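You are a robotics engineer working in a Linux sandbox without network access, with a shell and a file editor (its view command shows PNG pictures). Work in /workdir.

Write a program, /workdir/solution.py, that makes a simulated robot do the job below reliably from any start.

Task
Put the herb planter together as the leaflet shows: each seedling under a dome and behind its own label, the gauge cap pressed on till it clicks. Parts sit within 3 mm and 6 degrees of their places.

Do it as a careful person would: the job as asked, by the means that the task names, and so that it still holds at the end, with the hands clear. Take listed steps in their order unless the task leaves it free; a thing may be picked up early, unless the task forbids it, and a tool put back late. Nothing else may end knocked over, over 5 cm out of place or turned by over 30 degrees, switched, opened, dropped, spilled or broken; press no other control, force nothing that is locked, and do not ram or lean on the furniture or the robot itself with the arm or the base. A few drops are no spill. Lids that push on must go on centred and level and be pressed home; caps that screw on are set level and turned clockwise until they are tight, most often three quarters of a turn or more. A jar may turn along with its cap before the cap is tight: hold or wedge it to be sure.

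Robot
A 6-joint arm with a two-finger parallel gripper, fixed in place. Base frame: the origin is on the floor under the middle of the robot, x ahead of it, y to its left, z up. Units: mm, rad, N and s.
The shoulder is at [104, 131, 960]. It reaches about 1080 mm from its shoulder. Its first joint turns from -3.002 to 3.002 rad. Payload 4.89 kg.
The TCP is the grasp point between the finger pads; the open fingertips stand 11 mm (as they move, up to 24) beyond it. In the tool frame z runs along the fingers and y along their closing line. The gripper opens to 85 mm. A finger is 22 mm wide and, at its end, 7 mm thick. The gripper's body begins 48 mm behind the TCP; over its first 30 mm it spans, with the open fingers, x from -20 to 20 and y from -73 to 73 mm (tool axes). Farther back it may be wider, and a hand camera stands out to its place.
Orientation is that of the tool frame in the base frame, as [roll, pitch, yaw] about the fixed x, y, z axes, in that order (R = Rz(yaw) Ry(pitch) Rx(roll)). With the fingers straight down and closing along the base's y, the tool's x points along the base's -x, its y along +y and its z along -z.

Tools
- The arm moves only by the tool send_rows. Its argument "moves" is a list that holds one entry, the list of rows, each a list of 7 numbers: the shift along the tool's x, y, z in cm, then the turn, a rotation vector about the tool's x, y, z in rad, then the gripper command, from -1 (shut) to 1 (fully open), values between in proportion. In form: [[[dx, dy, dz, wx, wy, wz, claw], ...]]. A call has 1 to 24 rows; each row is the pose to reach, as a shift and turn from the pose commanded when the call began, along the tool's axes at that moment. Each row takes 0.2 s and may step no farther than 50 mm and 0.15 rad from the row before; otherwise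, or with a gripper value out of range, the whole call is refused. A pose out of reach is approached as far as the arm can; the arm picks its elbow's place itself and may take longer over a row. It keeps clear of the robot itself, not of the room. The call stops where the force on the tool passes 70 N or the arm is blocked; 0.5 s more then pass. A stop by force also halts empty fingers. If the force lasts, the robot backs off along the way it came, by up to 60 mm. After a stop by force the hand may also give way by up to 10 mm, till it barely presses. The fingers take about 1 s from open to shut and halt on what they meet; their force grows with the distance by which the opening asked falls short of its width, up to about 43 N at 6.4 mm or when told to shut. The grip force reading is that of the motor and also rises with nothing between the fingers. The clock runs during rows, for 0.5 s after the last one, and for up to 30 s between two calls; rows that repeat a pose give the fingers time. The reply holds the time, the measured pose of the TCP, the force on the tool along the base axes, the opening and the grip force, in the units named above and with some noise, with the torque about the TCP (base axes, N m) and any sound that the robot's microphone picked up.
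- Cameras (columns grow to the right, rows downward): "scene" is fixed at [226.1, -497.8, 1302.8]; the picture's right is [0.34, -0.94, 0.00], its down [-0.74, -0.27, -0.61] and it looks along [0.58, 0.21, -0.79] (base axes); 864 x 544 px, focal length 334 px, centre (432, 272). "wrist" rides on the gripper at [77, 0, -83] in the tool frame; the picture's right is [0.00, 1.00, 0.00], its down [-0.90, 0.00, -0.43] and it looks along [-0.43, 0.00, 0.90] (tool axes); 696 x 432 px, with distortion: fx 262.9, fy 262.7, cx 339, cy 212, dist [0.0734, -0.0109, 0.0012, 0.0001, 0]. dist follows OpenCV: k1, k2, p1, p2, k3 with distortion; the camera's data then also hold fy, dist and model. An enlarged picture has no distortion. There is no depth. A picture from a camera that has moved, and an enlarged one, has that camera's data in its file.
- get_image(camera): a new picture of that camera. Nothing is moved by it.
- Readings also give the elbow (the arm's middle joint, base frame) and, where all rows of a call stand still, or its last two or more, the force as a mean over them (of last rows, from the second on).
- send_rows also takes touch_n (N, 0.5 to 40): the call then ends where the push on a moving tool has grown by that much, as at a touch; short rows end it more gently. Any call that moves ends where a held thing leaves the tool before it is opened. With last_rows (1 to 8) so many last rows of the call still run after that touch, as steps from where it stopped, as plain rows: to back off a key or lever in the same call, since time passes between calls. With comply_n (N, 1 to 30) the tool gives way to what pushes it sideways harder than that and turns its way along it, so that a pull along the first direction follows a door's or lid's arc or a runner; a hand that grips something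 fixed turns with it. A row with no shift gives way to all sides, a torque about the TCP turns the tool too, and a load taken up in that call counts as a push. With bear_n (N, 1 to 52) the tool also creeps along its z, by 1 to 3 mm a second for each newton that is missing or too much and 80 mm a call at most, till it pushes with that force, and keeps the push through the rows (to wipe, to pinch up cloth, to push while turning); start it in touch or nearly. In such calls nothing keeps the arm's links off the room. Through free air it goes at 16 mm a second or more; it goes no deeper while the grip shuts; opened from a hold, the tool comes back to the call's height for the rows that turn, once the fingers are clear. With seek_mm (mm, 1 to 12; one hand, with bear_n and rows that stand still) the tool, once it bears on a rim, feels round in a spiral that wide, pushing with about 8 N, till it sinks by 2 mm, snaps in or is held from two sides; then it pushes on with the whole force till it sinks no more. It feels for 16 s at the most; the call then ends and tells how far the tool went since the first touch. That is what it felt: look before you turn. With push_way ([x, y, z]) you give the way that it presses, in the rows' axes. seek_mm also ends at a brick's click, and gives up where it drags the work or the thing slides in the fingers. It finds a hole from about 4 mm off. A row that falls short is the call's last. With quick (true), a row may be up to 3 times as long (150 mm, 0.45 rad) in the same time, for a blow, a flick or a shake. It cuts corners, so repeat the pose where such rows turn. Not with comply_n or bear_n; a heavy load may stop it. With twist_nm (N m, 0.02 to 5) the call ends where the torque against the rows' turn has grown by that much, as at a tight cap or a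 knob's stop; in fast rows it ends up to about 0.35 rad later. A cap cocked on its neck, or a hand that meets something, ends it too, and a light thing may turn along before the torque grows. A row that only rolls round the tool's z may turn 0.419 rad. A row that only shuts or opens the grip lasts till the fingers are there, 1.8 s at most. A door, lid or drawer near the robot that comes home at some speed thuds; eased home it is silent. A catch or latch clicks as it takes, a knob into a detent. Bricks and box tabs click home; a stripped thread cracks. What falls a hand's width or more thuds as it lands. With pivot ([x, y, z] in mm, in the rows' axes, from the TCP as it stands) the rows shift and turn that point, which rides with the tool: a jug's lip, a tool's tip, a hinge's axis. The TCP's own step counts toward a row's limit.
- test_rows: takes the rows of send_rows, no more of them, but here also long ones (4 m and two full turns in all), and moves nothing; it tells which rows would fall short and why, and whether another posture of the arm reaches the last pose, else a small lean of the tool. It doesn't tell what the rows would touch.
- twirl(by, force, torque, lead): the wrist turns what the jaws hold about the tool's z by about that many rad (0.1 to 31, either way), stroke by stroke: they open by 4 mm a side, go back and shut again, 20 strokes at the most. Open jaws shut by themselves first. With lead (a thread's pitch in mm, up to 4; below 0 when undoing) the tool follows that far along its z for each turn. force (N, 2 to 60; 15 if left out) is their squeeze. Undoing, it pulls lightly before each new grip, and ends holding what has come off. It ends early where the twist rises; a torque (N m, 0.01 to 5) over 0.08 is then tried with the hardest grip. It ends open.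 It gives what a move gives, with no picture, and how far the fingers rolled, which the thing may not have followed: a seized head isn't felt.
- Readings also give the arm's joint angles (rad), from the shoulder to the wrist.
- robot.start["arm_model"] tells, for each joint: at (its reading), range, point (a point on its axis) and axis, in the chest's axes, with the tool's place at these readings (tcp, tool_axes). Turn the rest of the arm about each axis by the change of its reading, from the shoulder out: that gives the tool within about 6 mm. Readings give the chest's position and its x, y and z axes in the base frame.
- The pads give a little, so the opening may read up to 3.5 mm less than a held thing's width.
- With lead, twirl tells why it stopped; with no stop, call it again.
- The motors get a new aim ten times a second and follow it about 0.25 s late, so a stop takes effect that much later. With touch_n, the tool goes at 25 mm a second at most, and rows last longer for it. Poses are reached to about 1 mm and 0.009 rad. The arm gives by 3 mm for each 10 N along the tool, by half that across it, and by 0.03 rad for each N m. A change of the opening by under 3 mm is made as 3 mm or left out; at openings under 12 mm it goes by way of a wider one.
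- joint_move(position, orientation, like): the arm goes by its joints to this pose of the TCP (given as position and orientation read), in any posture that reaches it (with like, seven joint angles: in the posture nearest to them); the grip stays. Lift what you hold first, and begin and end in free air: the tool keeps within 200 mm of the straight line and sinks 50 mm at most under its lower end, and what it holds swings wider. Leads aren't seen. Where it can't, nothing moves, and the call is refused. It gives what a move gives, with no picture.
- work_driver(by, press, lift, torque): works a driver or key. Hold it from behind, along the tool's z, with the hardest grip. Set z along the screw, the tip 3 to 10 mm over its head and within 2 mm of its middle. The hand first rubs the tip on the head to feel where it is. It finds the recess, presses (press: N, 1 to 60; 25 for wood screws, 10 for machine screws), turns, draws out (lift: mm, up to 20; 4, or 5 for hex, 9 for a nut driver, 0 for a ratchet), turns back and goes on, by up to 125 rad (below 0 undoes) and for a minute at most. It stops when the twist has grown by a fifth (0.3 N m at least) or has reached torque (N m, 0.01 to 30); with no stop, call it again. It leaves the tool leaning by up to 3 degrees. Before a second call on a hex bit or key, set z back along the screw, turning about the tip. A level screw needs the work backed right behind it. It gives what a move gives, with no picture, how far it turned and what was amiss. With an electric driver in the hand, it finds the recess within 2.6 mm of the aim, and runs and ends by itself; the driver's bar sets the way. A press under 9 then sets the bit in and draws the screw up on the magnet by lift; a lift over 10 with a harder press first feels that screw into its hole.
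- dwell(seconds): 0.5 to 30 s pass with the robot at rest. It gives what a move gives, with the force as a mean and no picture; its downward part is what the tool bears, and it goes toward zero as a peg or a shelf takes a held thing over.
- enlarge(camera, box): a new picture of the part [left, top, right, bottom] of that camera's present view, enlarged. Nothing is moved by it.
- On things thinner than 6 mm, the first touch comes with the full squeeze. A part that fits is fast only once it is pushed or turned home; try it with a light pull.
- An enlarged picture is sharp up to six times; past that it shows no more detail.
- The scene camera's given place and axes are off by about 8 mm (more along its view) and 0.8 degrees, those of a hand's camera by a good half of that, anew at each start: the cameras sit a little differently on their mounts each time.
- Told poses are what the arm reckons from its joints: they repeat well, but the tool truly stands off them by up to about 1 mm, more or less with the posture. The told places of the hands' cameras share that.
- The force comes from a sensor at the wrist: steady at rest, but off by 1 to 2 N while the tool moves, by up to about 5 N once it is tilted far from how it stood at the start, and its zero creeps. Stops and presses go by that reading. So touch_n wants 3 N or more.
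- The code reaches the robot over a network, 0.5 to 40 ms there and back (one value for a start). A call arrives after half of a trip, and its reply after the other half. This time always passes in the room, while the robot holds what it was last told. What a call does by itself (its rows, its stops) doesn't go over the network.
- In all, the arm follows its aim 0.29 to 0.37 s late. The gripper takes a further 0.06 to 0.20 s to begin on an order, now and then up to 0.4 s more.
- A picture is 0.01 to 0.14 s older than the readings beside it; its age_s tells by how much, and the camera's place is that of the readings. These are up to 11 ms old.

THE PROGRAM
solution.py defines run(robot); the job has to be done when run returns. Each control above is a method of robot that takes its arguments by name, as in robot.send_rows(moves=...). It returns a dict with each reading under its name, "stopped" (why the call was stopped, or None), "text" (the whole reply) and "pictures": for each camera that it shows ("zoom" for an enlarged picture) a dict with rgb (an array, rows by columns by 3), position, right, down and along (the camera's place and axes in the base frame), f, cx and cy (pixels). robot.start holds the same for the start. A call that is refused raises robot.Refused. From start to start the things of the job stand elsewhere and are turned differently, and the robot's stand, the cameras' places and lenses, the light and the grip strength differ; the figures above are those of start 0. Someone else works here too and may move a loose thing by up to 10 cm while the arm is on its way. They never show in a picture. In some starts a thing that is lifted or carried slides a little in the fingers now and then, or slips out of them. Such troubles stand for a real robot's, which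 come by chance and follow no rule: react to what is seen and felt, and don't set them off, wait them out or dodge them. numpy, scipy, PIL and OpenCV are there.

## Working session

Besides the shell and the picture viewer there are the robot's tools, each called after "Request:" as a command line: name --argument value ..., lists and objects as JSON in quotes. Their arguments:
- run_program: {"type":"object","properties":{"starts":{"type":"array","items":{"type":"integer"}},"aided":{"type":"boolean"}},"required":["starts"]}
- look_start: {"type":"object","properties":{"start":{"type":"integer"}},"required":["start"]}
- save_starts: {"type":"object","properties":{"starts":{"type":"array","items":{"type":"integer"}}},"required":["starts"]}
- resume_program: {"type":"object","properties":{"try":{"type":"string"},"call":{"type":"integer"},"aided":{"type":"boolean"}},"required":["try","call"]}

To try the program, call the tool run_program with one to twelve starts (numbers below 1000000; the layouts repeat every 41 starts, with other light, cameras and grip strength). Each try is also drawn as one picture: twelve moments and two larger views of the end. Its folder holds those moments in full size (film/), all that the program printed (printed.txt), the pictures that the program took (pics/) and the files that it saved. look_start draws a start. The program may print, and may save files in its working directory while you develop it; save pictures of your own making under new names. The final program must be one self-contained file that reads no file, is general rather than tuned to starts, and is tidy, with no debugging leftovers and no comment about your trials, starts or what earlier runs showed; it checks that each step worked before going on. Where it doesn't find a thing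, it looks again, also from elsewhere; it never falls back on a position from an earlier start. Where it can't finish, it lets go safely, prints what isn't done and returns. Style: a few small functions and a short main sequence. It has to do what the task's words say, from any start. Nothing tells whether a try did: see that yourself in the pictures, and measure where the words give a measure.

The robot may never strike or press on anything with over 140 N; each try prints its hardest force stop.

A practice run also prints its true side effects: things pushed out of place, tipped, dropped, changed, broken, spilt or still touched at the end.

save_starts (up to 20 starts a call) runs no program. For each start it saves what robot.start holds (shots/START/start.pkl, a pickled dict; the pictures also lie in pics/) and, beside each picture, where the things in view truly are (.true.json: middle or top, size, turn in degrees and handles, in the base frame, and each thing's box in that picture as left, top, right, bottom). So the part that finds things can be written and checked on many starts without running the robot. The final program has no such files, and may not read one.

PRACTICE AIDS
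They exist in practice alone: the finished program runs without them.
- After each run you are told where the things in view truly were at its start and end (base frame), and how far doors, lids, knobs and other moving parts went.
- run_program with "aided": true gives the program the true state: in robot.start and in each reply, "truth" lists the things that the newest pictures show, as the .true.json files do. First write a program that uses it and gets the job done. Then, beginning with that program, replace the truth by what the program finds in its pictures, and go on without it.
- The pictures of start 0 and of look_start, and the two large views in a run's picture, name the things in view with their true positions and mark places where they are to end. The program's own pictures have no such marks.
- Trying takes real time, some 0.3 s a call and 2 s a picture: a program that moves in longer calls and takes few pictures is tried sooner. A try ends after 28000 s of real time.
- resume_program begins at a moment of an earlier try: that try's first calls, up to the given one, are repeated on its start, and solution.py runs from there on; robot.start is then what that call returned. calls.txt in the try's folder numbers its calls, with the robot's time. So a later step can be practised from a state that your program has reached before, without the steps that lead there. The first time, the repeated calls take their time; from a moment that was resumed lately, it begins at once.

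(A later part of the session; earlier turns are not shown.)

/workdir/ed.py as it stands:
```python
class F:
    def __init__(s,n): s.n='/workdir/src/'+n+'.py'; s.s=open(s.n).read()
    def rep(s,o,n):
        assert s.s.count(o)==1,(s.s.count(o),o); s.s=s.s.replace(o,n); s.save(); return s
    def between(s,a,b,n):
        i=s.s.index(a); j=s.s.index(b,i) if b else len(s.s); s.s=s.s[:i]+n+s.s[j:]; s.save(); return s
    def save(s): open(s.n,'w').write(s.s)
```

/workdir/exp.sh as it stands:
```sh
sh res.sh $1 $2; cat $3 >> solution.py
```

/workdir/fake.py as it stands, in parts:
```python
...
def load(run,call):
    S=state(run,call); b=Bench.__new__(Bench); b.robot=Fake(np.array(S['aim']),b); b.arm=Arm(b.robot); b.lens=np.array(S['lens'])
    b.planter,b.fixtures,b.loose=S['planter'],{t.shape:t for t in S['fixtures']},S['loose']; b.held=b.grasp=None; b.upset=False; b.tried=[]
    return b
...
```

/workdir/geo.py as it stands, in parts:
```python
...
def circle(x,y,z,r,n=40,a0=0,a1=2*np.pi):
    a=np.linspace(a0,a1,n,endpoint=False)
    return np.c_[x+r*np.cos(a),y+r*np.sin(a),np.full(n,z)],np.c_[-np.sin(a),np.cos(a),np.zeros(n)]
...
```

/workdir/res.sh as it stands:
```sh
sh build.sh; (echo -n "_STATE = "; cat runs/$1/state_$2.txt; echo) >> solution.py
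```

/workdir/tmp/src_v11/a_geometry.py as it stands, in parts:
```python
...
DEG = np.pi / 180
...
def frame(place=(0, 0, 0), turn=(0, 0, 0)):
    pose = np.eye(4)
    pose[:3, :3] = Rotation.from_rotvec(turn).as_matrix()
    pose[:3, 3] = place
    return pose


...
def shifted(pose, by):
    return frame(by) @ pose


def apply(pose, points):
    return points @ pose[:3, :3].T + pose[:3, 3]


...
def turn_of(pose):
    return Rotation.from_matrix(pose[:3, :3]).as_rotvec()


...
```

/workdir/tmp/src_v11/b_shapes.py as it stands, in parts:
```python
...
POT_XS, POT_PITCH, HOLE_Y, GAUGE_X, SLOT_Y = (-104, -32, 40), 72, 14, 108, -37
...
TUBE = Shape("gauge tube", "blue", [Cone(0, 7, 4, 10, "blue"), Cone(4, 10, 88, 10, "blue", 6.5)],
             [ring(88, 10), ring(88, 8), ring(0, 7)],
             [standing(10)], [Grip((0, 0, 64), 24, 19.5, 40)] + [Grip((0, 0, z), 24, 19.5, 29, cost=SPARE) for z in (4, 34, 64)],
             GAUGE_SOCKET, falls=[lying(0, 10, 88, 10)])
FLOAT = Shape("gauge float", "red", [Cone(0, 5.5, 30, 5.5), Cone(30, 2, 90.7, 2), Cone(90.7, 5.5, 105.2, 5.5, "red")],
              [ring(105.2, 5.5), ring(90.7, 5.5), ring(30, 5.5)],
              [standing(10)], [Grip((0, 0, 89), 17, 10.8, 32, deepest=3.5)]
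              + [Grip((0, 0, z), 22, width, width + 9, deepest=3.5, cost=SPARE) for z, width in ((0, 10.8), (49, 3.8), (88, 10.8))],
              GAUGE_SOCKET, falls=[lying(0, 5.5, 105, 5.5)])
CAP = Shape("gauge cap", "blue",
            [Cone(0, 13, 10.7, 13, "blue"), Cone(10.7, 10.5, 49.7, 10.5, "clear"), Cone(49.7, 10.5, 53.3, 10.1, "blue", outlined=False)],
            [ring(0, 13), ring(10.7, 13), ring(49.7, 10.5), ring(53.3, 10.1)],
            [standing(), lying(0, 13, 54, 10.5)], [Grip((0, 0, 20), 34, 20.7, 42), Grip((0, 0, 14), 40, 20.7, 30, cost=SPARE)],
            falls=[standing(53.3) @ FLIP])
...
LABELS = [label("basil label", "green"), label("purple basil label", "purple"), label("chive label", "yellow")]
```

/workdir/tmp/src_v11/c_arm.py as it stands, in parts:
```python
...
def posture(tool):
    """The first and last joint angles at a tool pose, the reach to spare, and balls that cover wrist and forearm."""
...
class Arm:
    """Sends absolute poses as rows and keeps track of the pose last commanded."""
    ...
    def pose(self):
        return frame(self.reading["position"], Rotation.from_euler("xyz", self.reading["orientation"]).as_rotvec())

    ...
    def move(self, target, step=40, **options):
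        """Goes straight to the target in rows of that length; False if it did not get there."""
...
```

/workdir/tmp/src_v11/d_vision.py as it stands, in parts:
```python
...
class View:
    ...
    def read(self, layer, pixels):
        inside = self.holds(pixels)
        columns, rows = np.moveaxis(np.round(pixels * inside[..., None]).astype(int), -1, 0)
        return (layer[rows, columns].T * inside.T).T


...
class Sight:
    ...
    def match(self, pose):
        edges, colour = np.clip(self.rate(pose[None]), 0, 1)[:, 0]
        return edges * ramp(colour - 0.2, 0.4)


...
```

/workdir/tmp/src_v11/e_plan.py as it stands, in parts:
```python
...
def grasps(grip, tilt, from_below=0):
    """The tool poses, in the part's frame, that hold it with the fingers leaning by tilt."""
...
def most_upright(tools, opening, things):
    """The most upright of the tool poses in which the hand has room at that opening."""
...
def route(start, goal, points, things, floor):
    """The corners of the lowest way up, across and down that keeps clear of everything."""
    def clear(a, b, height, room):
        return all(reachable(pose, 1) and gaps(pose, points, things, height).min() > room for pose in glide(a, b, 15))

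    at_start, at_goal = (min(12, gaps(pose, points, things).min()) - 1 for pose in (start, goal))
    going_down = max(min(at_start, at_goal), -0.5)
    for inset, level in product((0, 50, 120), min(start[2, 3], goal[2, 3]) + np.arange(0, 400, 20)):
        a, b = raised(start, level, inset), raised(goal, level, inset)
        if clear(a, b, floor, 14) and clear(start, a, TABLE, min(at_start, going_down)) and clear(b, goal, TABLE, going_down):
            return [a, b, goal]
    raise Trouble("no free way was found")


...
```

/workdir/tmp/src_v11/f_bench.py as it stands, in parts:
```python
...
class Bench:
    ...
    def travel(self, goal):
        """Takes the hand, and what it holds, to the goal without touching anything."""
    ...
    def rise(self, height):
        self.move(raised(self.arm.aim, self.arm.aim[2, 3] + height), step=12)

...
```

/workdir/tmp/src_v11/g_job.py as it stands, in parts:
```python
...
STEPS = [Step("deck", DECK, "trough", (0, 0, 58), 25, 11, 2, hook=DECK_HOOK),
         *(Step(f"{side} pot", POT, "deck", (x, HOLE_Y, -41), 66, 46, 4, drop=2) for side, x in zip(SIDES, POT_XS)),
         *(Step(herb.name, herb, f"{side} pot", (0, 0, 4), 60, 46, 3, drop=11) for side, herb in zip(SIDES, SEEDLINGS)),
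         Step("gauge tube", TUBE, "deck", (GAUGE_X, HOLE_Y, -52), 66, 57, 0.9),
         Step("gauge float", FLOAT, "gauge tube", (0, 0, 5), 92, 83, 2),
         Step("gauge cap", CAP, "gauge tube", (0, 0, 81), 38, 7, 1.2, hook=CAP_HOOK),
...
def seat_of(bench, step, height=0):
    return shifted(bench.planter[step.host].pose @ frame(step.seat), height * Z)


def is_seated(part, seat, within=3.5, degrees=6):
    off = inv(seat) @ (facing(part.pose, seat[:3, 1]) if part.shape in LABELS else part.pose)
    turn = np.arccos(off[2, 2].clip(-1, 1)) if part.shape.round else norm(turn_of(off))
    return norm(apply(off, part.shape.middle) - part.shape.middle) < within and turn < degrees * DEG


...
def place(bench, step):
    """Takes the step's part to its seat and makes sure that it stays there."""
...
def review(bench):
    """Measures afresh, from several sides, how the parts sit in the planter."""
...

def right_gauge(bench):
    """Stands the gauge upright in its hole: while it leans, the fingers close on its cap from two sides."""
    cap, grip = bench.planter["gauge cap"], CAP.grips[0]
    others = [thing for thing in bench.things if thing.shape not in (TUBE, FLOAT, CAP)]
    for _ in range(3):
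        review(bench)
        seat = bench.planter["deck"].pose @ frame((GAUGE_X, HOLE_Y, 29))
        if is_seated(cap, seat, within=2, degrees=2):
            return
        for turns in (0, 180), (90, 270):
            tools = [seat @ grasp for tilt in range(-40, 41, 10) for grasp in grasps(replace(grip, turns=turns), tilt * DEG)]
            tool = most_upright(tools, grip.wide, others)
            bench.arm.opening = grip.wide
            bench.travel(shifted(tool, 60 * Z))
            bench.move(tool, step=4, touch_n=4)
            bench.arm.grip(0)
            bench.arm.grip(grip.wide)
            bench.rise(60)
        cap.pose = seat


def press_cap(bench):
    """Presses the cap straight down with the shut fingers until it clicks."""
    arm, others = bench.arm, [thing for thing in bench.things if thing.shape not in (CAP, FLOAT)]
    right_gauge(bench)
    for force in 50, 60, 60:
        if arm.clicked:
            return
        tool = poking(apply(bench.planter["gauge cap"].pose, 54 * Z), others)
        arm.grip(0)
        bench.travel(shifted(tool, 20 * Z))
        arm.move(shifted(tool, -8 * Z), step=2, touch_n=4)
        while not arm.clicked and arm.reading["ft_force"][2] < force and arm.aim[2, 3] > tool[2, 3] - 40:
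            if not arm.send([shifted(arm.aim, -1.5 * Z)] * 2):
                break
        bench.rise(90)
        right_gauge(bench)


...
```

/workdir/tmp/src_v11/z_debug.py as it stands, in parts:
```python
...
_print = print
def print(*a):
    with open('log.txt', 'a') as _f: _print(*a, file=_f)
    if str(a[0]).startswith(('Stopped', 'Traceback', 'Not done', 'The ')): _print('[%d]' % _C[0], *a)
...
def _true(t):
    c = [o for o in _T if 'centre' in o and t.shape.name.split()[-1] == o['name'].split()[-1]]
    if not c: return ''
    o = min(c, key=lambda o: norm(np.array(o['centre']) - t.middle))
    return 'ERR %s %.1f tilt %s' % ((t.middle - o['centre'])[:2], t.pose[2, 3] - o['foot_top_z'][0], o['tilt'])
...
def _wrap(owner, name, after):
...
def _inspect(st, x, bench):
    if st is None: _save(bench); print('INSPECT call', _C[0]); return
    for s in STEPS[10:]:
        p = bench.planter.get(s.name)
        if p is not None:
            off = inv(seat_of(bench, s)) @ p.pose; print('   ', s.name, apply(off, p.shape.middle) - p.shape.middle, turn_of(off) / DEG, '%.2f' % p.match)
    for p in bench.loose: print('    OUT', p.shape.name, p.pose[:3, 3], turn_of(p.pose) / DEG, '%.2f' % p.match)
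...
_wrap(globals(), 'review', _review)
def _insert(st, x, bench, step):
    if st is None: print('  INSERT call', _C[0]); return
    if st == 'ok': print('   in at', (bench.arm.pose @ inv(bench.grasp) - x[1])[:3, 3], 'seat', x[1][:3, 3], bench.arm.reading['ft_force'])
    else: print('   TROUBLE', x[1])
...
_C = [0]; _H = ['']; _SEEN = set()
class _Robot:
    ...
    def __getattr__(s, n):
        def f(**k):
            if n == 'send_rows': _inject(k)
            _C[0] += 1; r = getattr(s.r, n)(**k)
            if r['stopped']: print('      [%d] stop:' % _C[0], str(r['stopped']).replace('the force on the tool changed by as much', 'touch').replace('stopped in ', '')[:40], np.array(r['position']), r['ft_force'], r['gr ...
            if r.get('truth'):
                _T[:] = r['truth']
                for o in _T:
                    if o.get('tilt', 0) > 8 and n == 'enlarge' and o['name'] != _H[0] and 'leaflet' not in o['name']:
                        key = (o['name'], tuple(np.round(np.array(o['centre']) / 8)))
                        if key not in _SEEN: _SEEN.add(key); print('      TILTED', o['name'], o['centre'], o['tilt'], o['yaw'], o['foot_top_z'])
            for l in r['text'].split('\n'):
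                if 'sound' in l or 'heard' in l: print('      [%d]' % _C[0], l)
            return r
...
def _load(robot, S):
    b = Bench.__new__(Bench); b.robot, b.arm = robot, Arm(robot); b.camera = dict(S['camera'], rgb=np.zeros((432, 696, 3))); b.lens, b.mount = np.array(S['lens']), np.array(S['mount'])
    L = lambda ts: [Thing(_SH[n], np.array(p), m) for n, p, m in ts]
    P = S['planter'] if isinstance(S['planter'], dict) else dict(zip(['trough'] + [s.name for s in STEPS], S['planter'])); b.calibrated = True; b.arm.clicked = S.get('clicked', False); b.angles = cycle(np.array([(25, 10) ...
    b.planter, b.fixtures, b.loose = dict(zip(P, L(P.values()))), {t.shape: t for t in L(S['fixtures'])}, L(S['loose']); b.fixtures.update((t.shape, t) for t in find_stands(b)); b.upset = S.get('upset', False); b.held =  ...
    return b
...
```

```bash
cd /workdir && grep -n -A70 "PLACE right dome" runs/063_start7/log.txt | grep -v "  > " | head -44 | cut -c1-190; echo; grep -n -A70 "PLACE right dome" runs/063_start10/log.txt | grep -v "  > " | head -48 | cut -c1-190; echo;  grep -n -A40 "INSPECT" runs/063_start90/log.txt | cut -c1-170; grep -n -A12 "PLACE basil label" runs/063_start90/log.txt | head -14| cut -c1-170
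```

```text
162:PLACE right dome call 395 t 671.6
163-   examine dome [ 256.4 -553.5  777. ] m0.51 -> [ 255.7 -553.   777. ] tilt 0 m0.54 #68 21s ERR [-0.3 -0. ] 0.0 tilt 0
164-   track dome [ 255.8 -552.8  740. ]  moved [0.2 0.2 0. ] m0.50 #69  ERR [-0.1  0.1] 0.0 tilt 0
165-   track dome [ 255.3 -552.8  740. ]  moved [-0.5  0.   0. ] m0.51 #70  ERR [-0.6  0.2] 0.0 tilt 0
166-   tilt 0 roll 0.00 w 15.1 f 22.6
167-  INSERT call 411
168-      DROP injected right dome 130 call 411
169-      [412] heard: thud
170-   TROUBLE the dome slipped out of the fingers
171-Stopped short, as the dome slipped out of the fingers.
172-      TILTED seedling dome [207.0, -563.0, 764.0] 90 -80.0 [730.0, 797.0]
173-   strays dome call 437 37s [ 208. -563.  763.]/0.30 [ 474. -409.  811.]/0.11 [ 187. -519.  800.]/0.01 [ 170. -492.  873.]/0.00 [ 220. -708.  776.]/0.11 [ 204. -455.  892.]/0.00
174-   examine dome [ 208.4 -563.4  762.9] m0.30 -> [ 207.3 -562.9  763.7] tilt 90 m0.41 #71 43s ERR [0.3 0.1] 33.9 tilt 90
175-survey 121s mount [-0.8 -1.8 -0.4] [-5.2  0.7 -1.1] wb [100.   99.2 100.7]
181:PLACE right dome call 446 t 771.0
182-   examine dome [ 207.3 -562.9  763.7] m0.41 -> [ 207.5 -563.1  763.7] tilt 90 m0.41 #72 29s ERR [ 0.5 -0.1] 33.9 tilt 90
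183-   track dome [ 244.2 -556.5  763.9]  moved [0.2 0.2 0. ] m0.45 #73  ERR [0.8 0.2] 33.9 tilt 90
184-   track dome [ 243.6 -557.   763.9]  moved [-0.6 -0.5  0. ] m0.40 #74  ERR [ 0.2 -0.3] 33.9 tilt 90
185-Stopped short, as the fingers were blocked on their way to the dome.
186-   strays dome call 485 44s [ 208. -563.  763.]/0.35 [ 140. -519.  863.]/0.00 [ 197. -539.  801.]/0.01 [ 213. -562.  773.]/0.10 [ 129. -569.  773.]/0.30 [ 210. -478.  892.]/0.00
187-   examine dome [ 129.  -568.6  773.2] m0.30 -> [  69.9 -580.9  766.2] tilt 101 m0.06 #75 40s ERR [-137.1  -17.9] 43.6 tilt 90
188-   examine dome [ 208.3 -563.4  762.8] m0.35 -> [ 207.1 -562.6  763.6] tilt 90 m0.39 #76 32s ERR [0.1 0.4] 33.9 tilt 90
189-survey 157s mount [-0.8 -1.8 -0.4] [-5.2  0.7 -1.1] wb [100.   99.2 100.7]
195:PLACE right dome call 503 t 897.7
196-   examine dome [ 207.1 -562.6  763.6] m0.39 -> [ 207.5 -563.2  763.7] tilt 90 m0.40 #77 34s ERR [ 0.5 -0.2] 33.9 tilt 90
197-   track dome [ 243.8 -557.1  763.9]  moved [-0.2 -0.3  0. ] m0.44 #78  ERR [ 0.3 -0.4] 33.9 tilt 90
198-   track dome [ 243.8 -557.   763.9]  moved [-0.   0.1  0. ] m0.40 #79  ERR [ 0.3 -0.3] 33.9 tilt 90
199-   tilt -25 roll 0.55 w 15.6 f 23.0
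200-  INSERT call 519
201-   TROUBLE the arm did not get through (None)
202-Stopped short, as the arm did not get through (None).
203-      [524] stop: row 19: touch as was asked; the commande [ 152.6 -573.5  766.9] [0.1, 3.0, 0.6] 15.6
204-      TILTED seedling dome [210.0, -563.0, 763.0] 89 -80.0 [730.0, 797.0]
205-   strays dome call 551 58s [ 211. -564.  763.]/0.38 [ 147. -544.  861.]/0.00 [ 167. -598.  844.]/0.00 [ 134. -587.  780.]/0.16 [ 151. -636.  794.]/0.08 [ 116. -635.  768.]/0.10
206-   examine dome [ 210.8 -563.6  762.5] m0.38 -> [ 210.2 -562.7  763.7] tilt 90 m0.40 #80 41s ERR [0.2 0.3] 33.8 tilt 89
207-survey 155s mount [-0.8 -1.8 -0.4] [-5.2  0.7 -1.1] wb [100.   99.2 100.7]
213:PLACE right dome call 560 t 1026.4
214-   examine dome [ 210.2 -562.7  763.7] m0.40 -> [ 210.1 -563.2  763.7] tilt 90 m0.40 #81 24s ERR [ 0.1 -0.2] 33.6 tilt 89
215-   track dome [ 246.1 -556.5  763.6]  moved [-0.2 -0.6  0. ] m0.44 #82  ERR [-0.2 -0.6] 33.6 tilt 89
216-   track dome [ 246.  -556.1  763.6]  moved [-0.2  0.4  0. ] m0.40 #83  ERR [-0.3 -0.3] 33.6 tilt 89
217-   tilt -25 roll 0.54 w 15.6 f 22.7
218-  INSERT call 576
219-   TROUBLE the arm did not get through (None)
220-Stopped short, as the arm did not get through (None).

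214:PLACE right dome call 549 t 1024.2
215-   examine dome [ 383.1 -434.9  777. ] m0.50 -> [ 380.6 -434.3  777.1] tilt 0 m0.52 #85 18s ERR [0.6 0.7] 0.1 tilt 0
216-   track dome [ 380.6 -434.2  740.1]  moved [0.  0.3 0. ] m0.55 #86  ERR [0.6 1. ] 0.1 tilt 0
217-   track dome [ 380.4 -434.2  740.1]  moved [-0.2  0.   0. ] m0.45 #87  ERR [0.3 1. ] 0.1 tilt 0
218-   tilt 0 roll -0.06 w 15.3 f 38.3
219-  INSERT call 565
220-      DROP injected right dome 140 call 565
221-      [566] heard: thud, thud, thud
222-   TROUBLE the dome slipped out of the fingers
223-Stopped short, as the dome slipped out of the fingers.
224-      TILTED seedling dome [210.0, 330.0, 24.0] 90 -176.0 [-10.0, 57.0]
225-   strays dome call 591 72s [ 559. -280.  801.]/0.24 [ 577. -336.  839.]/0.17 [ 643. -300.  857.]/0.13 [ 639. -349.  837.]/0.17 [ 582. -263.  833.]/0.17 [ 647. -275.  860.]/0.16
226-   examine dome [ 558.8 -280.3  800.7] m0.24 -> [ 609.1 -323.2  799.7] tilt 95 m0.13 #88 41s ERR [-126.9  -85.2] -4.0 tilt 0
227-   examine dome [ 576.8 -336.   839.2] m0.17 -> [ 627.2 -341.1  800.5] tilt 82 m0.15 #89 23s ERR [-108.8 -103.1] -11.4 tilt 0
228-   examine dome [ 638.7 -349.2  836.8] m0.17 -> [ 649.  -345.   801.6] tilt 83 m0.20 #90 27s ERR [ -87. -107.] -10.1 tilt 0
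229-   examine dome [ 581.7 -262.7  833.5] m0.17 -> [ 604.4 -297.4  824.5] tilt 94 m0.15 #91 34s ERR [-131.6  -59.4] 20.4 tilt 0
230-   strays dome call 647 42s [ 622. -345.  802.]/0.09 [ 610. -292.  873.]/0.14 [ 230. -518.  779.]/0.14 [ 605. -386.  818.]/0.18 [ 301. -536.  845.]/0.00 [ 305. -604.  762.]/0.04
231-   examine dome [ 604.8 -385.7  818.3] m0.18 -> [ 649.9 -345.4  798.1] tilt 91 m0.20 #92 47s ERR [ -86.1 -107.4] -8.1 tilt 0
232-   examine dome [ 230.3 -518.3  778.5] m0.14 -> [ 248.  -504.4  763.7] tilt 90 m0.06 #93 23s ERR [-488.  -266.4] -43.0 tilt 0
233-   examine dome [ 609.7 -292.4  872.9] m0.14 -> [ 647.4 -290.9  840.8] tilt 57 m0.16 #94 38s ERR [-88.6 -52.9] 13.7 tilt 0
234-   examine dome [ 621.6 -345.   801.6] m0.09 -> [ 622.5 -292.2  809. ] tilt 62 m0.14 #95 26s ERR [-113.5  -54.2] -15.5 tilt 0
235-survey 487s mount [ 1.9  2.2 -7.4] [ 8.2  5.2 -6.7] wb [ 96.   99.8 104.6]
241:PLACE right dome call 680 t 1311.0
242-   examine dome [ 649.9 -345.4  798.1] m0.20 -> [ 650.7 -348.3  792.8] tilt 83 m0.17 #96 26s ERR [ -85.3 -110.3] -18.9 tilt 0
243-  TURN ABOUT dome
244-Stopped short, as no grasp reaches the dome.
245-   strays dome call 713 50s [ 552. -336.  812.]/0.12 [ 560. -277.  817.]/0.17 [ 638. -342.  839.]/0.19 [ 655. -355.  798.]/0.19 [ 740. -327.  813.]/0.20 [ 653. -350.  801.]/0.18
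246-   examine dome [ 740.1 -326.8  813.1] m0.20 -> [ 702.9 -284.5  806.2] tilt 129 m0.00 #97 44s ERR [-33.1 -46.5] 22.6 tilt 0
247-   examine dome [ 637.6 -341.9  839.3] m0.19 -> [ 627.  -340.9  809.9] tilt 77 m0.17 #98 23s ERR [-109.  -102.9] -5.6 tilt 0
248-   examine dome [ 560.1 -276.8  817. ] m0.17 -> [ 606.5 -323.9  812. ] tilt 91 m0.19 #99 24s ERR [-129.5  -85.9] 6.0 tilt 0
249-   examine dome [ 551.9 -336.4  811.5] m0.12 -> [ 607.5 -323.   810. ] tilt 105 m0.21 #100 24s ERR [-128.5  -85. ] 12.8 tilt 0
250-   strays dome call 769 39s [ 596. -351.  843.]/0.17 [ 574. -331.  841.]/0.18 [ 653. -294.  850.]/0.16 [ 644. -286.  872.]/0.12 [ 644. -346.  818.]/0.24 [ 562. -278.  788.]/0.00
251-   examine dome [ 644.4 -345.7  818.4] m0.24 -> [ 649.6 -345.2  802. ] tilt 79 m0.21 #101 43s ERR [ -86.4 -107.2] -12.2 tilt 0
252-   examine dome [ 574.  -331.   841.4] m0.18 -> [ 619.1 -343.5  814.7] tilt 62 m0.13 #102 23s ERR [-116.9 -105.5] -9.7 tilt 0
253-   examine dome [ 596.1 -350.7  842.8] m0.17 -> [ 626.8 -341.8  800.7] tilt 80 m0.17 #103 23s ERR [-109.2 -103.8] -12.8 tilt 0
254-   examine dome [ 652.6 -293.8  849.5] m0.16 -> [ 653.7 -291.4  837.5] tilt 54 m0.13 #104 24s ERR [-82.3 -53.4] 8.6 tilt 0
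255-survey 417s mount [ 1.9  2.2 -7.4] [ 8.2  5.2 -6.7] wb [ 96.   99.8 104.6]
261:PLACE right dome call 801 t 1595.4
262-   examine dome [ 649.6 -345.2  802. ] m0.21 -> [ 649.7 -345.2  802.7] tilt 80 m0.25 #105 22s ERR [ -86.3 -107.2] -10.4 tilt 0
263-   track dome [ 676.5 -318.7  796.6]  moved [1.2 0.5 0. ] m0.16 #106  ERR [ -85.2 -106.6] -10.4 tilt 0
264-   track dome [ 677.1 -318.8  796.6]  moved [ 0.6 -0.   0. ] m0.15 #107  ERR [ -85.1 -106.2] -10.4 tilt 0
265-      [815] stop: row 10: touch as was asked; the commande [ 620.7 -375.1  834.8] [0.2, -0.4, 0.0] 36.0
266-Stopped short, as the fingers were blocked on their way to the dome.
267-   strays dome call 840 42s [ 606. -325.  815.]/0.16 [ 653. -345.  801.]/0.30 [ 712. -353.  823.]/0.20 [ 615. -396.  803.]/0.14 [ 612. -296.  875.]/0.13 [ 804. -180.  813.]/0.19
268-   examine dome [ 712.4 -352.7  822.6] m0.20 -> [ 682.7 -288.   809.5] tilt 98 m0.20 #108 36s ERR [-53.3 -50. ] 7.4 tilt 0
269-   examine dome [ 804.2 -180.3  813.5] m0.19 -> [ 786.1 -184.1  809.6] tilt 100 m0.19 #109 21s ERR [0.1 2.9] 8.8 tilt 0
270-   examine dome [ 605.6 -325.2  815.3] m0.16 -> [ 608.7 -323.6  804. ] tilt 100 m0.28 #110 20s ERR [-127.3  -85.6] 3.5 tilt 0
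271-   examine dome [ 615.4 -395.7  803. ] m0.14 -> [ 652.3 -348.   797.4] tilt 91 m0.19 #111 20s ERR [ -83.7 -110. ] -8.9 tilt 0

214:INSPECT call 579
215-   GAUGE [-0.2  0.  -0.5] tilt 1.4 m0.51 ERR [-0.1  0.8] 0.5 tilt 1 | tube ERR [-0.4  0.6] 0.0 tilt 1 call 587
216-    left dome [0.7 0.2 0.8] [ 0.3 -0.6 89.4] 0.39
217-    middle dome [-0.  -0.5  0.4] [-0.1  0.4 -0.8] 0.43
218-    right dome [-0.2  0.5  0.4] [ 0.9 -0.4 78. ] 0.44
219-    purple basil label [-1.1 -0.2  0.4] [-0.7  0.4 -0.2] 0.51
220-    chive label [-0.8 -0.1  1.6] [ 2.  -0.2 -0.2] 0.40
221-    OUT basil label [ 680.5 -290.7  804.7] [  -3.1    7.  -134.9] 0.53
222-Stopped short, as the basil label is out of its seat.
223-survey 25s mount [-0.9 -1.3 -1.3] [ 9.  -4.5 11.8] wb [ 98.8  99.  102.3]
224-  > basil label [ 682.1 -292.6  828.6] -135.3  0.38
225-  > trough [ 632.4 -391.8  774.6] -135.2  0.75
226-PLACE basil label call 612 t 1025.4
227-   examine basil label [ 682.1 -292.6  828.6] m0.38 -> [ 682.6 -292.1  828.3] tilt 5 m0.57 #97 24s ERR [ 0.6 -0.1] 0.4 tilt 6
228:INSPECT call 620
229-   GAUGE [-0.3 -0.2 -0.4] tilt 1.1 m0.51 ERR [-0.1  1.1] 0.6 tilt 1 | tube ERR [-0.3  0.7] 0.0 tilt 1 call 628
230-    left dome [0.7 0.2 0.9] [ 0.6 -1.1 89.3] 0.38
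231-    middle dome [-0.3 -0.9  0.4] [-0.7  1.1 -1.4] 0.39
232-    right dome [-0.1  0.7  0.4] [ 1.2 -0.6 77.9] 0.40
233-    basil label [-0.5  1.4  0.8] [  -0.5   -8.6 -179.4] 0.54
234-    purple basil label [-1.  -0.3  0.5] [-0.5  0.5 -0.4] 0.50
235-    chive label [-1.  -0.   1.7] [ 2.7 -0.  -0.1] 0.39
236-The planter is put together.
179:PLACE basil label call 489 t 841.1
180-   examine basil label [ 407.4 -700.3  774. ] m0.47 -> [ 407.4 -701.1  774.3] tilt 0 m0.57 #79 13s ERR [ 0.4 -0.1] 0.3 tilt 0
181-   track basil label [ 406.9 -701.3  750.3] -132.86 moved [-0.6  0.   0. ] m0.64 #80  ERR [-0.2 -0.1] 0.3 tilt 0
182-   track basil label [ 406.8 -701.4  750.3] -132.72 moved [-0.1 -0.2  0. ] m0.72 #81  ERR [-0.3 -0.3] 0.3 tilt 0
183-   tilt 10 roll 0.97 w 2.8 f 28.7
184-  INSERT call 505
185-   hold foot(tool)  [-0.8 -0.4  0.9] turn [-0.  -0.2 -0.2] m0.65 w 2.8 #82  ERR [-0.7 -1. ] -0.9 tilt 0
186-   track deck [ 634.  -390.5  798. ] -135.13 moved [0.4 1.2 0. ] m0.61 #83  ERR [1.  1.5] 0.0 tilt 0
187-      [512] stop: row 9: touch as was asked; the commanded [ 679.  -295.   870.3] [-0.5, -1.3, 1.2] 2.8
188-      [515] stop: row 5: touch as was asked; the commanded [ 679.  -292.8  873.2] [-0.7, -1.1, 1.4] 2.8
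189-      [518] stop: row 12: touch as was asked; the commande [ 677.6 -293.6  859.3] [-0.2, -1.6, 1.4] 2.8
190-   in at [-1.9  0.  -1.2] seat [ 681.5 -290.9  804. ] [-0.2, -1.6, 1.4]
191-   track basil label [ 681.8 -292.3  804. ] -135.22 moved [ 0.2 -1.4  0. ] m0.44 #84  ERR [-0.2 -0.3] 0.0 tilt 6
--
```

```bash
cd /workdir && python - <<'EOF'
import glob,re,collections
st=collections.defaultdict(collections.Counter)
for f in sorted(glob.glob('runs/0[56]*/log.txt')):
    L=list(open(f))
    for i,l in enumerate(L):
        if l.startswith('   in at'):
            for m in L[i+1:i+6]:
                if (k:=re.match(r'   track (.*?) \[.*tilt (\d+)',m)):
                    n=k.group(1); n='label' if 'label' in n else n
                    st[n][int(k.group(2))]+=1
                    if int(k.group(2))>=4 and 'cap' not in n: print(f[5:-8], l.strip()[:40], m.strip()[:120])
                    break
for n,c in st.items(): print(n,sorted(c.items()))
EOF
sed -n '516,526p' runs/063_start7/calls.txt; ls runs/063_start7/state_*
```

```text
055_start18 in at [-0.5  0.8  3.2] seat [ 738.6 -285 track deck [ 739.7 -283.8  798. ] -134.50 moved [1.1 1.3 0. ] m0.41 #9  ERR [51.7 52.2] -0.0 tilt 4
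055_start18 in at [-0.5  0.4  3.7] seat [ 772.  -271 track pot [ 771.3 -270.6  757. ]  moved [-0.8  0.7  0. ] m0.53 #26  ERR [2.3 1.5] -0.0 tilt 4
055_start18 in at [-0.   0.3 10.6] seat [ 771.9 -270 track purple basil seedling [ 773.1 -269.7  761. ]  moved [1.2 0.5 0. ] m0.53 #50  ERR [2.  2.4] -1.0 tilt 4
063_start6 in at [-0.3 -0.2 -2.2] seat [ 644.9 -258 track basil label [ 646.6 -259.1  804. ] -135.15 moved [ 1.7 -0.9  0. ] m0.48 #99  ERR [ 0.6 -1.1] 0.0 tilt 6
063_start90 in at [-1.9  0.  -1.2] seat [ 681.5 -290 track basil label [ 681.8 -292.3  804. ] -135.22 moved [ 0.2 -1.4  0. ] m0.44 #84  ERR [-0.2 -0.3] 0.0 tilt 6
deck [(0, 44), (4, 1)]
pot [(0, 134), (4, 1)]
basil seedling [(0, 45)]
purple basil seedling [(0, 44), (4, 1)]
chive seedling [(0, 44)]
gauge tube [(0, 44), (1, 1)]
gauge float [(0, 37), (1, 7)]
gauge cap [(0, 31), (1, 3), (2, 2), (3, 3), (4, 3), (5, 2), (6, 1)]
dome [(0, 128), (3, 1)]
label [(0, 127), (3, 1), (6, 2)]
516 929.3 s send_rows
517 932.5 s send_rows
518 933.9 s send_rows
519 935.5 s send_rows
520 937.0 s send_rows
521 937.8 s send_rows
522 942.4 s send_rows
523 947.0 s send_rows
524 951.3 s send_rows
525 952.3 s send_rows
526 954.1 s send_rows
runs/063_start7/state_114.txt
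runs/063_start7/state_137.txt
runs/063_start7/state_160.txt
runs/063_start7/state_183.txt
runs/063_start7/state_202.txt
runs/063_start7/state_235.txt
runs/063_start7/state_243.txt
runs/063_start7/state_270.txt
runs/063_start7/state_343.txt
runs/063_start7/state_369.txt
runs/063_start7/state_395.txt
runs/063_start7/state_40.txt
runs/063_start7/state_437.txt
runs/063_start7/state_446.txt
runs/063_start7/state_485.txt
runs/063_start7/state_503.txt
runs/063_start7/state_551.txt
runs/063_start7/state_560.txt
runs/063_start7/state_57.txt
runs/063_start7/state_609.txt
runs/063_start7/state_652.txt
runs/063_start7/state_660.txt
runs/063_start7/state_686.txt
runs/063_start7/state_728.txt
runs/063_start7/state_736.txt
runs/063_start7/state_76.txt
runs/063_start7/state_762.txt
runs/063_start7/state_95.txt
```

```bash
cd /workdir && cat > tmp/p1.py <<'EOF'
from ed import F
g = F('g_job')
g.between('def right_gauge(bench):', 'def press_cap(bench):', '''def straighten(bench, part, seat):
    """Stands a leaning part upright by closing the fingers on it where it belongs; a round one from two sides."""
    grip = part.shape.grips[0]
    others = [thing for thing in bench.things if thing is not part and thing.shape not in (TUBE, FLOAT)]
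    lean = apply(part.pose, grip.foot + grip.length / 2 * Z) - apply(seat, grip.foot + grip.length / 2 * Z)
    opening = grip.width + 12 + grip.length * norm(part.pose[:2, 2])
    for turns in [(0, 180), (90, 270)][:1 + part.shape.round]:
        tool = most_upright([shifted(seat @ grasp, lean * (1, 1, 0)) for tilt in range(-40, 41, 5)
                             for grasp in grasps(replace(grip, turns=turns), tilt * DEG)], opening, others)
        bench.arm.opening = opening
        bench.travel(shifted(tool, 60 * Z))
        bench.move(tool, step=4, touch_n=4)
        bench.move(shifted(tool, -(lean @ tool[:3, 1]) * tool[:3, 1]), step=4)
        lean -= (lean @ tool[:3, 1]) * tool[:3, 1]
        bench.arm.grip(0)
        bench.arm.grip(opening)
        bench.rise(60)
    part.pose = seat


def askew(bench):
    """The parts that are in their holes but lean, with the poses that they should have."""
    for step in (step for step in STEPS if step.shape in (CAP, *LABELS) and step.name in bench.planter):
        part, seat, limits = bench.planter[step.name], seat_of(bench, step), (3, 3.5)
        if step.shape is CAP:
            seat, limits = bench.planter["deck"].pose @ frame((GAUGE_X, HOLE_Y, 29)), (2, 2)
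        if part.match > 0.2 and is_seated(part, seat, 22, 25) and not is_seated(part, seat, *limits):
            yield part, seat


def true_up(bench):
    """The gauge and the labels have play in their holes; this measures them and straightens those that lean."""
    review(bench)
    for _ in range(3):
        for part, seat in list(askew(bench)):
            straighten(bench, part, seat)
            review(bench)


''')
g.rep('''    right_gauge(bench)
    for force''', '''    true_up(bench)
    for force''')
g.rep('''        right_gauge(bench)


def inspect(bench):
    """Checks that the gauge, the domes and the labels, which sit loosely, are all still as they belong."""
    right_gauge(bench)
''', '''        true_up(bench)


def inspect(bench):
    """Checks that the gauge, the domes and the labels, which sit loosely, are all still as they belong."""
    true_up(bench)
''')
e = F('e_plan')
e.rep('''    for inset, level in product((0, 50, 120), min(start[2, 3], goal[2, 3]) + np.arange(0, 400, 20)):''',
      '''    for room, inset, level in product((25, 14), (0, 50, 120), min(start[2, 3], goal[2, 3]) + np.arange(0, 400, 20)):''')
e.rep('clear(a, b, floor, 14)', 'clear(a, b, floor, room)')
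z = F('z_debug')
z.rep('''def _insert(st''', '''def _straight(st, x, bench, part, seat):
    if st is None: print('  STRAIGHTEN', part.shape.name, part.middle - apply(seat, part.shape.middle), 'tilt %.1f' % (np.arccos(min(1, part.pose[2, 2])) / DEG), _true(part), 'call', _C[0])
_wrap(globals(), 'straighten', _straight)
def _insert(st''')
z.rep('''apply(off, p.shape.middle) - p.shape.middle, turn_of(off) / DEG, '%.2f' % p.match)''', '''apply(off, p.shape.middle) - p.shape.middle, 'tilt %.1f' % (np.arccos(min(1, off[2, 2])) / DEG), '%.2f' % p.match, _true(p))''')
z.rep('''            if r.get('truth'):''', '''            if n == 'send_rows' and 'short' in r['text']: print('      [%d] SHORT' % _C[0], np.array(r['position']), np.round(r['orientation'], 2).tolist(), [l[:300] for l in r['text'].split('\\n') if 'short' in l])
            if r.get('truth'):''')
EOF
python tmp/p1.py; cat > tmp/e1.py <<'EOF'
def run(robot):
    b = _load(_Robot(robot), _STATE)
    try: inspect(b)
    except Trouble as e: print('Stopped', e)
    _print(open('log.txt').read()[:2500])
EOF
sh exp.sh 063_start90 579 tmp/e1.py; python -c "import solution"
```

```text
(no output)
```

Request:
resume_program --try "063_start90" --call 579 --aided true

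```text
start 90: the program ran to its end; ended at 1020 s after 22 calls; force stops 0; side effects: none; picture: runs/064_start90/film.png
truly, at the start (base frame, mm): planter deck middle [520.0, -286.0, 750.0], turned -132.0 degrees; planter pot middle [893.0, -91.0, 769.0], turned 161.0 degrees; basil seedling middle [901.0, -218.0, 791.0], turned -136.0 degrees; basil label middle [407.0, -701.0, 774.0], turned -133.0 degrees; seedling dome middle [478.0, -523.0, 777.0], turned -112.0 degrees; planter pot middle [690.0, -117.0, 769.0], turned 149.0 degrees; purple basil seedling middle [849.0, -267.0, 791.0], turned -136.0 degrees; purple basil label middle [509.0, -590.0, 774.0], turned -133.0 degrees; seedling dome middle [350.0, -536.0, 777.0], turned -116.0 degrees; planter pot middle [982.0, -446.0, 769.0], turned 88.0 degrees; chive seedling middle [953.0, -168.0, 794.0], turned -136.0 degrees; chive label middle [458.0, -645.0, 774.0], turned -133.0 degrees; seedling dome middle [393.0, -608.0, 777.0], turned -102.0 degrees; gauge tube middle [526.0, -654.0, 794.0], turned -133.0 degrees; gauge float middle [472.0, -713.0, 803.0], turned -133.0 degrees; gauge cap middle [427.0, -443.0, 767.0], turned -148.0 degrees
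truly, at the end (base frame, mm): planter deck middle [633.0, -391.0, 808.0], turned -135.0 degrees; planter pot middle [615.0, -429.0, 786.0], turned 98.0 degrees; basil seedling middle [716.0, -327.0, 807.0], turned -161.0 degrees; basil label middle [681.0, -291.0, 828.0], turned -135.0 degrees; seedling dome middle [716.0, -327.0, 844.0], turned -85.0 degrees; planter pot middle [715.0, -327.0, 786.0], turned 84.0 degrees; purple basil seedling middle [666.0, -378.0, 807.0], turned -150.0 degrees; purple basil label middle [630.0, -342.0, 828.0], turned -135.0 degrees; seedling dome middle [666.0, -378.0, 844.0], turned -83.0 degrees; planter pot middle [666.0, -378.0, 786.0], turned 122.0 degrees; chive seedling middle [616.0, -430.0, 810.0], turned -165.0 degrees; chive label middle [579.0, -393.0, 828.0], turned -135.0 degrees; seedling dome middle [615.0, -429.0, 844.0], turned -75.0 degrees; gauge tube middle [567.0, -478.0, 790.0], turned -99.0 degrees; gauge float middle [567.0, -478.0, 804.0], turned -108.0 degrees; gauge cap middle [567.0, -478.0, 853.0], turned -123.0 degrees
INSPECT call 579
   GAUGE [ 0.  -0.1 -0.5] tilt 1.2 m0.52 ERR [-0.2  0.8] 0.5 tilt 1 | tube ERR [-0.2  0.7] 0.0 tilt 1 call 587
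  STRAIGHTEN basil label [ 1.4 -1.3  0.5] tilt 5.1 ERR [ 0.5 -0.7] 0.6 tilt 6 call 587
   GAUGE [-0.3 -0.2 -0.3] tilt 1.1 m0.53 ERR [-0.1  1.1] 0.7 tilt 1 | tube ERR [-0.3  0.7] 0.0 tilt 1 call 601
    left dome [0.8 0.2 1. ] tilt 1.0 0.44 ERR [ 0.3 -0.2] 1.0 tilt 0
    middle dome [-0.7 -0.4  0.5] tilt 1.2 0.45 ERR [ 0.2 -0.8] 0.5 tilt 0
    right dome [-0.2  0.6  0.3] tilt 1.1 0.45 ERR [1.  0.4] 0.3 tilt 0
    basil label [-0.3  0.5  1.2] tilt 0.6 0.52 ERR [ 0.5 -0.5] 1.2 tilt 0
    purple basil label [-1.1 -0.   0.6] tilt 0.5 0.54 ERR [0.7 0.5] 0.6 tilt 0
    chive label [-1.   0.1  1.9] tilt 2.4 0.49 ERR [0.7 0.5] 1.9 tilt 0
```

```bash
cd /workdir; cat > tmp/e1.py <<'EOF'
_om = Arm.move
def _mv(s, target, *a, **k):
    p0 = s.aim; r = _om(s, target, *a, **k)
    if not r and not s.reading['stopped']:
        p = posture(target); q = posture(s.pose)
        _print('MISS', p0[:3, 3], '->', target[:3, 3], 'z', target[:3, 2] * 100, 'x', target[:3, 0] * 100, 'at', s.pose[:3, 3], 'spare', round(p.spare), round(q.spare), 'roll', round(p.roll, 2), round(q.roll, 2), s.reading['text'][:900])
    return r
Arm.move = _mv
def run(robot):
    b = _load(_Robot(robot), _STATE)
    try: place(b, STEPS[12]); print('The dome is placed')
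    except Trouble as e: print('Stopped', e)
EOF
sh exp.sh 063_start7 503 tmp/e1.py; python -c "import solution"
```

```text
(no output)
```

Request:
resume_program --try "063_start7" --call 503 --aided true

```text
start 7: the program ran to its end; ended at 923 s after 12 calls; force stops 0; side effects: none; picture: runs/065_start7/film.png
truly, at the start (base frame, mm): planter deck middle [436.0, -224.0, 750.0], turned -145.0 degrees; planter pot middle [682.0, -130.0, 769.0], turned 168.0 degrees; basil seedling middle [833.0, -213.0, 791.0], turned -141.0 degrees; basil label middle [378.0, -636.0, 774.0], turned -161.0 degrees; seedling dome middle [407.0, -452.0, 777.0], turned -155.0 degrees; planter pot middle [638.0, -24.0, 769.0], turned 138.0 degrees; purple basil seedling middle [777.0, -258.0, 791.0], turned -141.0 degrees; purple basil label middle [520.0, -588.0, 774.0], turned -161.0 degrees; seedling dome middle [302.0, -465.0, 777.0], turned -136.0 degrees; planter pot middle [819.0, -27.0, 769.0], turned 67.0 degrees; chive seedling middle [889.0, -167.0, 794.0], turned -141.0 degrees; chive label middle [449.0, -612.0, 774.0], turned -161.0 degrees; seedling dome middle [256.0, -553.0, 777.0], turned -128.0 degrees; gauge tube middle [505.0, -652.0, 794.0], turned -161.0 degrees; gauge float middle [430.0, -678.0, 803.0], turned -161.0 degrees; gauge cap middle [308.0, -373.0, 767.0], turned -142.0 degrees
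truly, at the end (base frame, mm): planter deck middle [562.0, -321.0, 808.0], turned -135.0 degrees; planter pot middle [645.0, -257.0, 786.0], turned -167.0 degrees; basil seedling middle [646.0, -257.0, 807.0], turned -154.0 degrees; basil label middle [378.0, -636.0, 774.0], turned -161.0 degrees; seedling dome middle [645.0, -257.0, 844.0], turned -123.0 degrees; planter pot middle [594.0, -307.0, 786.0], turned 73.0 degrees; purple basil seedling middle [595.0, -307.0, 807.0], turned -153.0 degrees; purple basil label middle [520.0, -588.0, 774.0], turned -161.0 degrees; seedling dome middle [594.0, -308.0, 844.0], turned -102.0 degrees; planter pot middle [544.0, -359.0, 786.0], turned 1.0 degrees; chive seedling middle [545.0, -358.0, 810.0], turned -166.0 degrees; chive label middle [449.0, -612.0, 774.0], turned -161.0 degrees; seedling dome middle [207.0, -563.0, 764.0], turned -80.0 degrees; gauge tube middle [498.0, -407.0, 790.0], turned -135.0 degrees; gauge float middle [497.0, -408.0, 804.0], turned -149.0 degrees; gauge cap middle [498.0, -407.0, 853.0], turned -92.0 degrees
MISS [ 152.8 -570.9  885.3] -> [ 152.8 -570.8  815.4] z [ 89.7  13.8 -41.9] x [40.7 10.7 90.7] at [ 149.4 -575.2  816.9] spare 34 42 roll 0.53 0.5 time_s: 922.6
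position: [149.4, -575.2, 816.9]
orientation: [3.013, -1.091, 0.365]
ft_force: [0.3, 3.5, 0.8]
torque: [-0.2, 0.26, -0.46]
gripper_width: 36.0
finger_force: 0.0
joint angles: [-1.976, 0.712, 0.0, 1.651, 1.515, 0.764, 0.501]
elbow: [-42.9, -258.0, 1281.9]
joints allow a turn about the tool's z of: [2.443, -3.491]
chest position: [0.1, 0.1, 960.0]
chest axes: [[1.0, 0.0, 0.0], [0.0, 1.0, 0.0], [0.0, 0.0, 1.0]]
[515] Stopped the arm did not get through (None)
```

View /workdir/runs/065_start7/film.png

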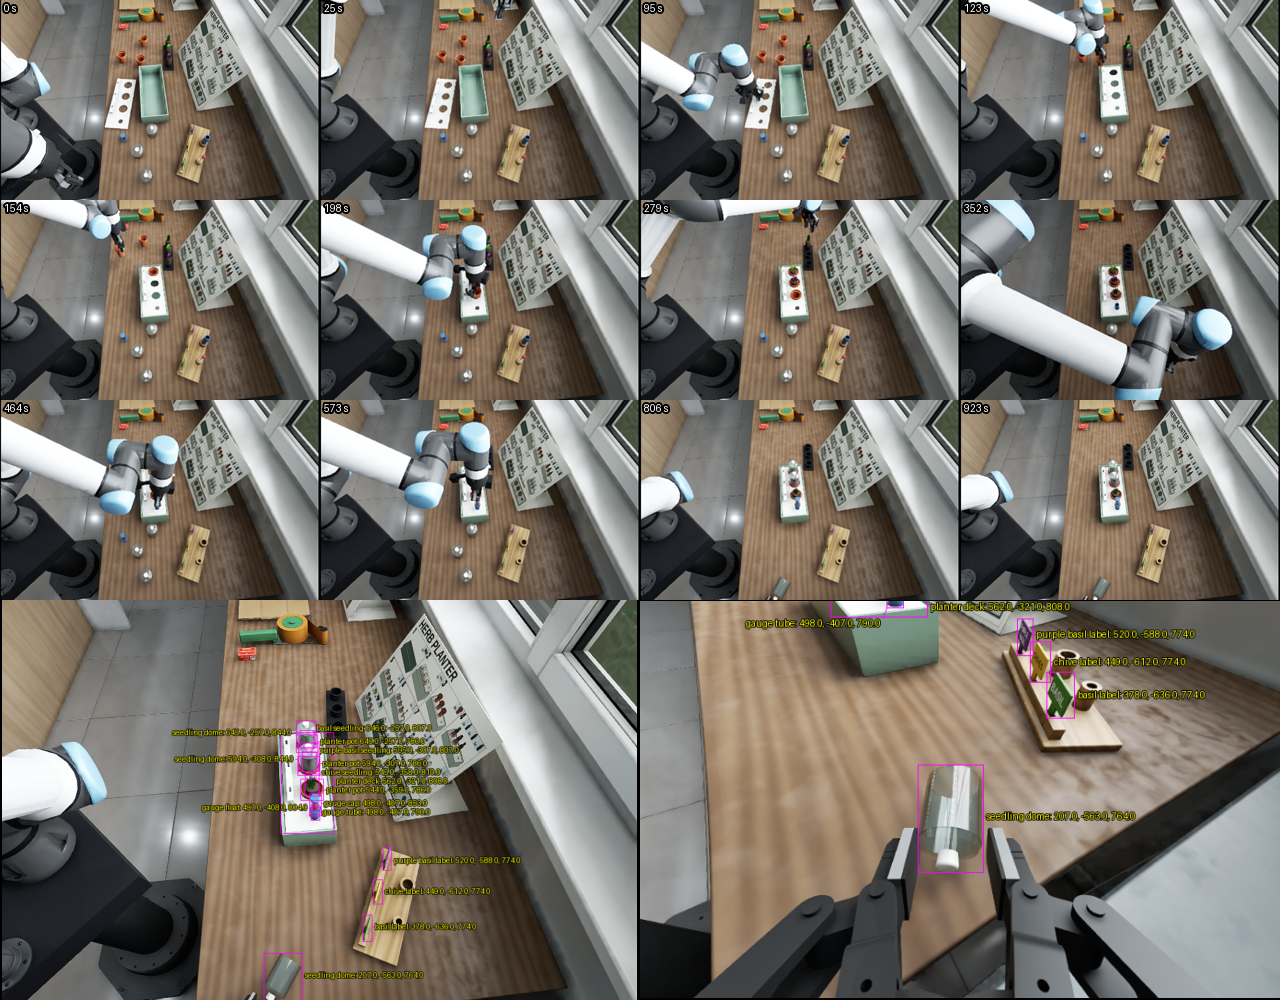

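```bash
cd /workdir && tail -5 runs/065_start7/calls.txt; cat runs/065_start7/log.txt | cut -c1-200; ls runs/065_start7/film; grep -c "did not get through (None)" runs/0[456]*/log.txt | grep -v ":0"
```

```text
511 905.0 s enlarge
512 919.9 s send_rows
513 920.9 s send_rows
514 920.9 s enlarge
515 922.6 s send_rows
PLACE right dome call 503 t 897.7
      TILTED seedling dome [207.0, -563.0, 764.0] 90 -80.0 [730.0, 797.0]
   examine dome [ 207.1 -562.6  763.6] m0.39 -> [ 207.3 -563.1  763.6] tilt 90 m0.42 #1 17s ERR [ 0.3 -0.1] 33.8 tilt 90
      [512] SHORT [ 152.8 -573.9  907.1] [3.01, -1.07, 0.4] ["out of reach, approached as far as the arm can: row 18 (row 18: the arm would meet the robot's body; short by 3.0 mm and 0.122 rad)"]
   track dome [ 243.7 -557.2  763.8]  moved [-0.1 -0.4  0. ] m0.45 #2  ERR [ 0.3 -0.5] 33.8 tilt 90
Stopped the arm did not get through (None)
00_0s.png
01_25s.png
02_95s.png
03_123s.png
04_154s.png
05_198s.png
06_279s.png
07_352s.png
08_464s.png
09_573s.png
10_806s.png
11_923s.png
runs/048_start9/log.txt:2
runs/052_start14/log.txt:1
runs/054_start69/log.txt:2
runs/055_start18/log.txt:2
runs/063_start7/log.txt:4
runs/065_start7/log.txt:1
```

```bash
cd /workdir && python - <<'EOF'
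import pickle,numpy as np,cv2
ims=[]
for s in (0,2,7,10,22,25):
    p=pickle.load(open(f'shots/{s}/start.pkl','rb'))['pictures']['scene']
    im=p['rgb'].copy(); R=np.column_stack([p[k] for k in ('right','down','along')]); c=np.array(p['position'])
    for x in range(-400,401,200):
        for y in range(-800,1,200):
            l=(np.array([x,y,0.])-c)@R
            if l[2]>100:
                u,v=l[:2]/l[2]*p['f']+(p['cx'],p['cy'])
                if 0<u<864 and 0<v<544: cv2.circle(im,(int(u),int(v)),2,(255,255,0),-1); cv2.putText(im,'%d,%d'%(x/100,y/100),(int(u)+3,int(v)),0,.4,(255,255,0))
    cv2.putText(im,'%d %s'%(s,c.round()),(10,220),0,.6,(255,0,0),2)
    ims.append(im[200:,:480])
cv2.imwrite('tmp/s.png',np.vstack([np.hstack(ims[:3]),np.hstack(ims[3:])])[...,::-1])
EOF
```

```text
(no output)
```

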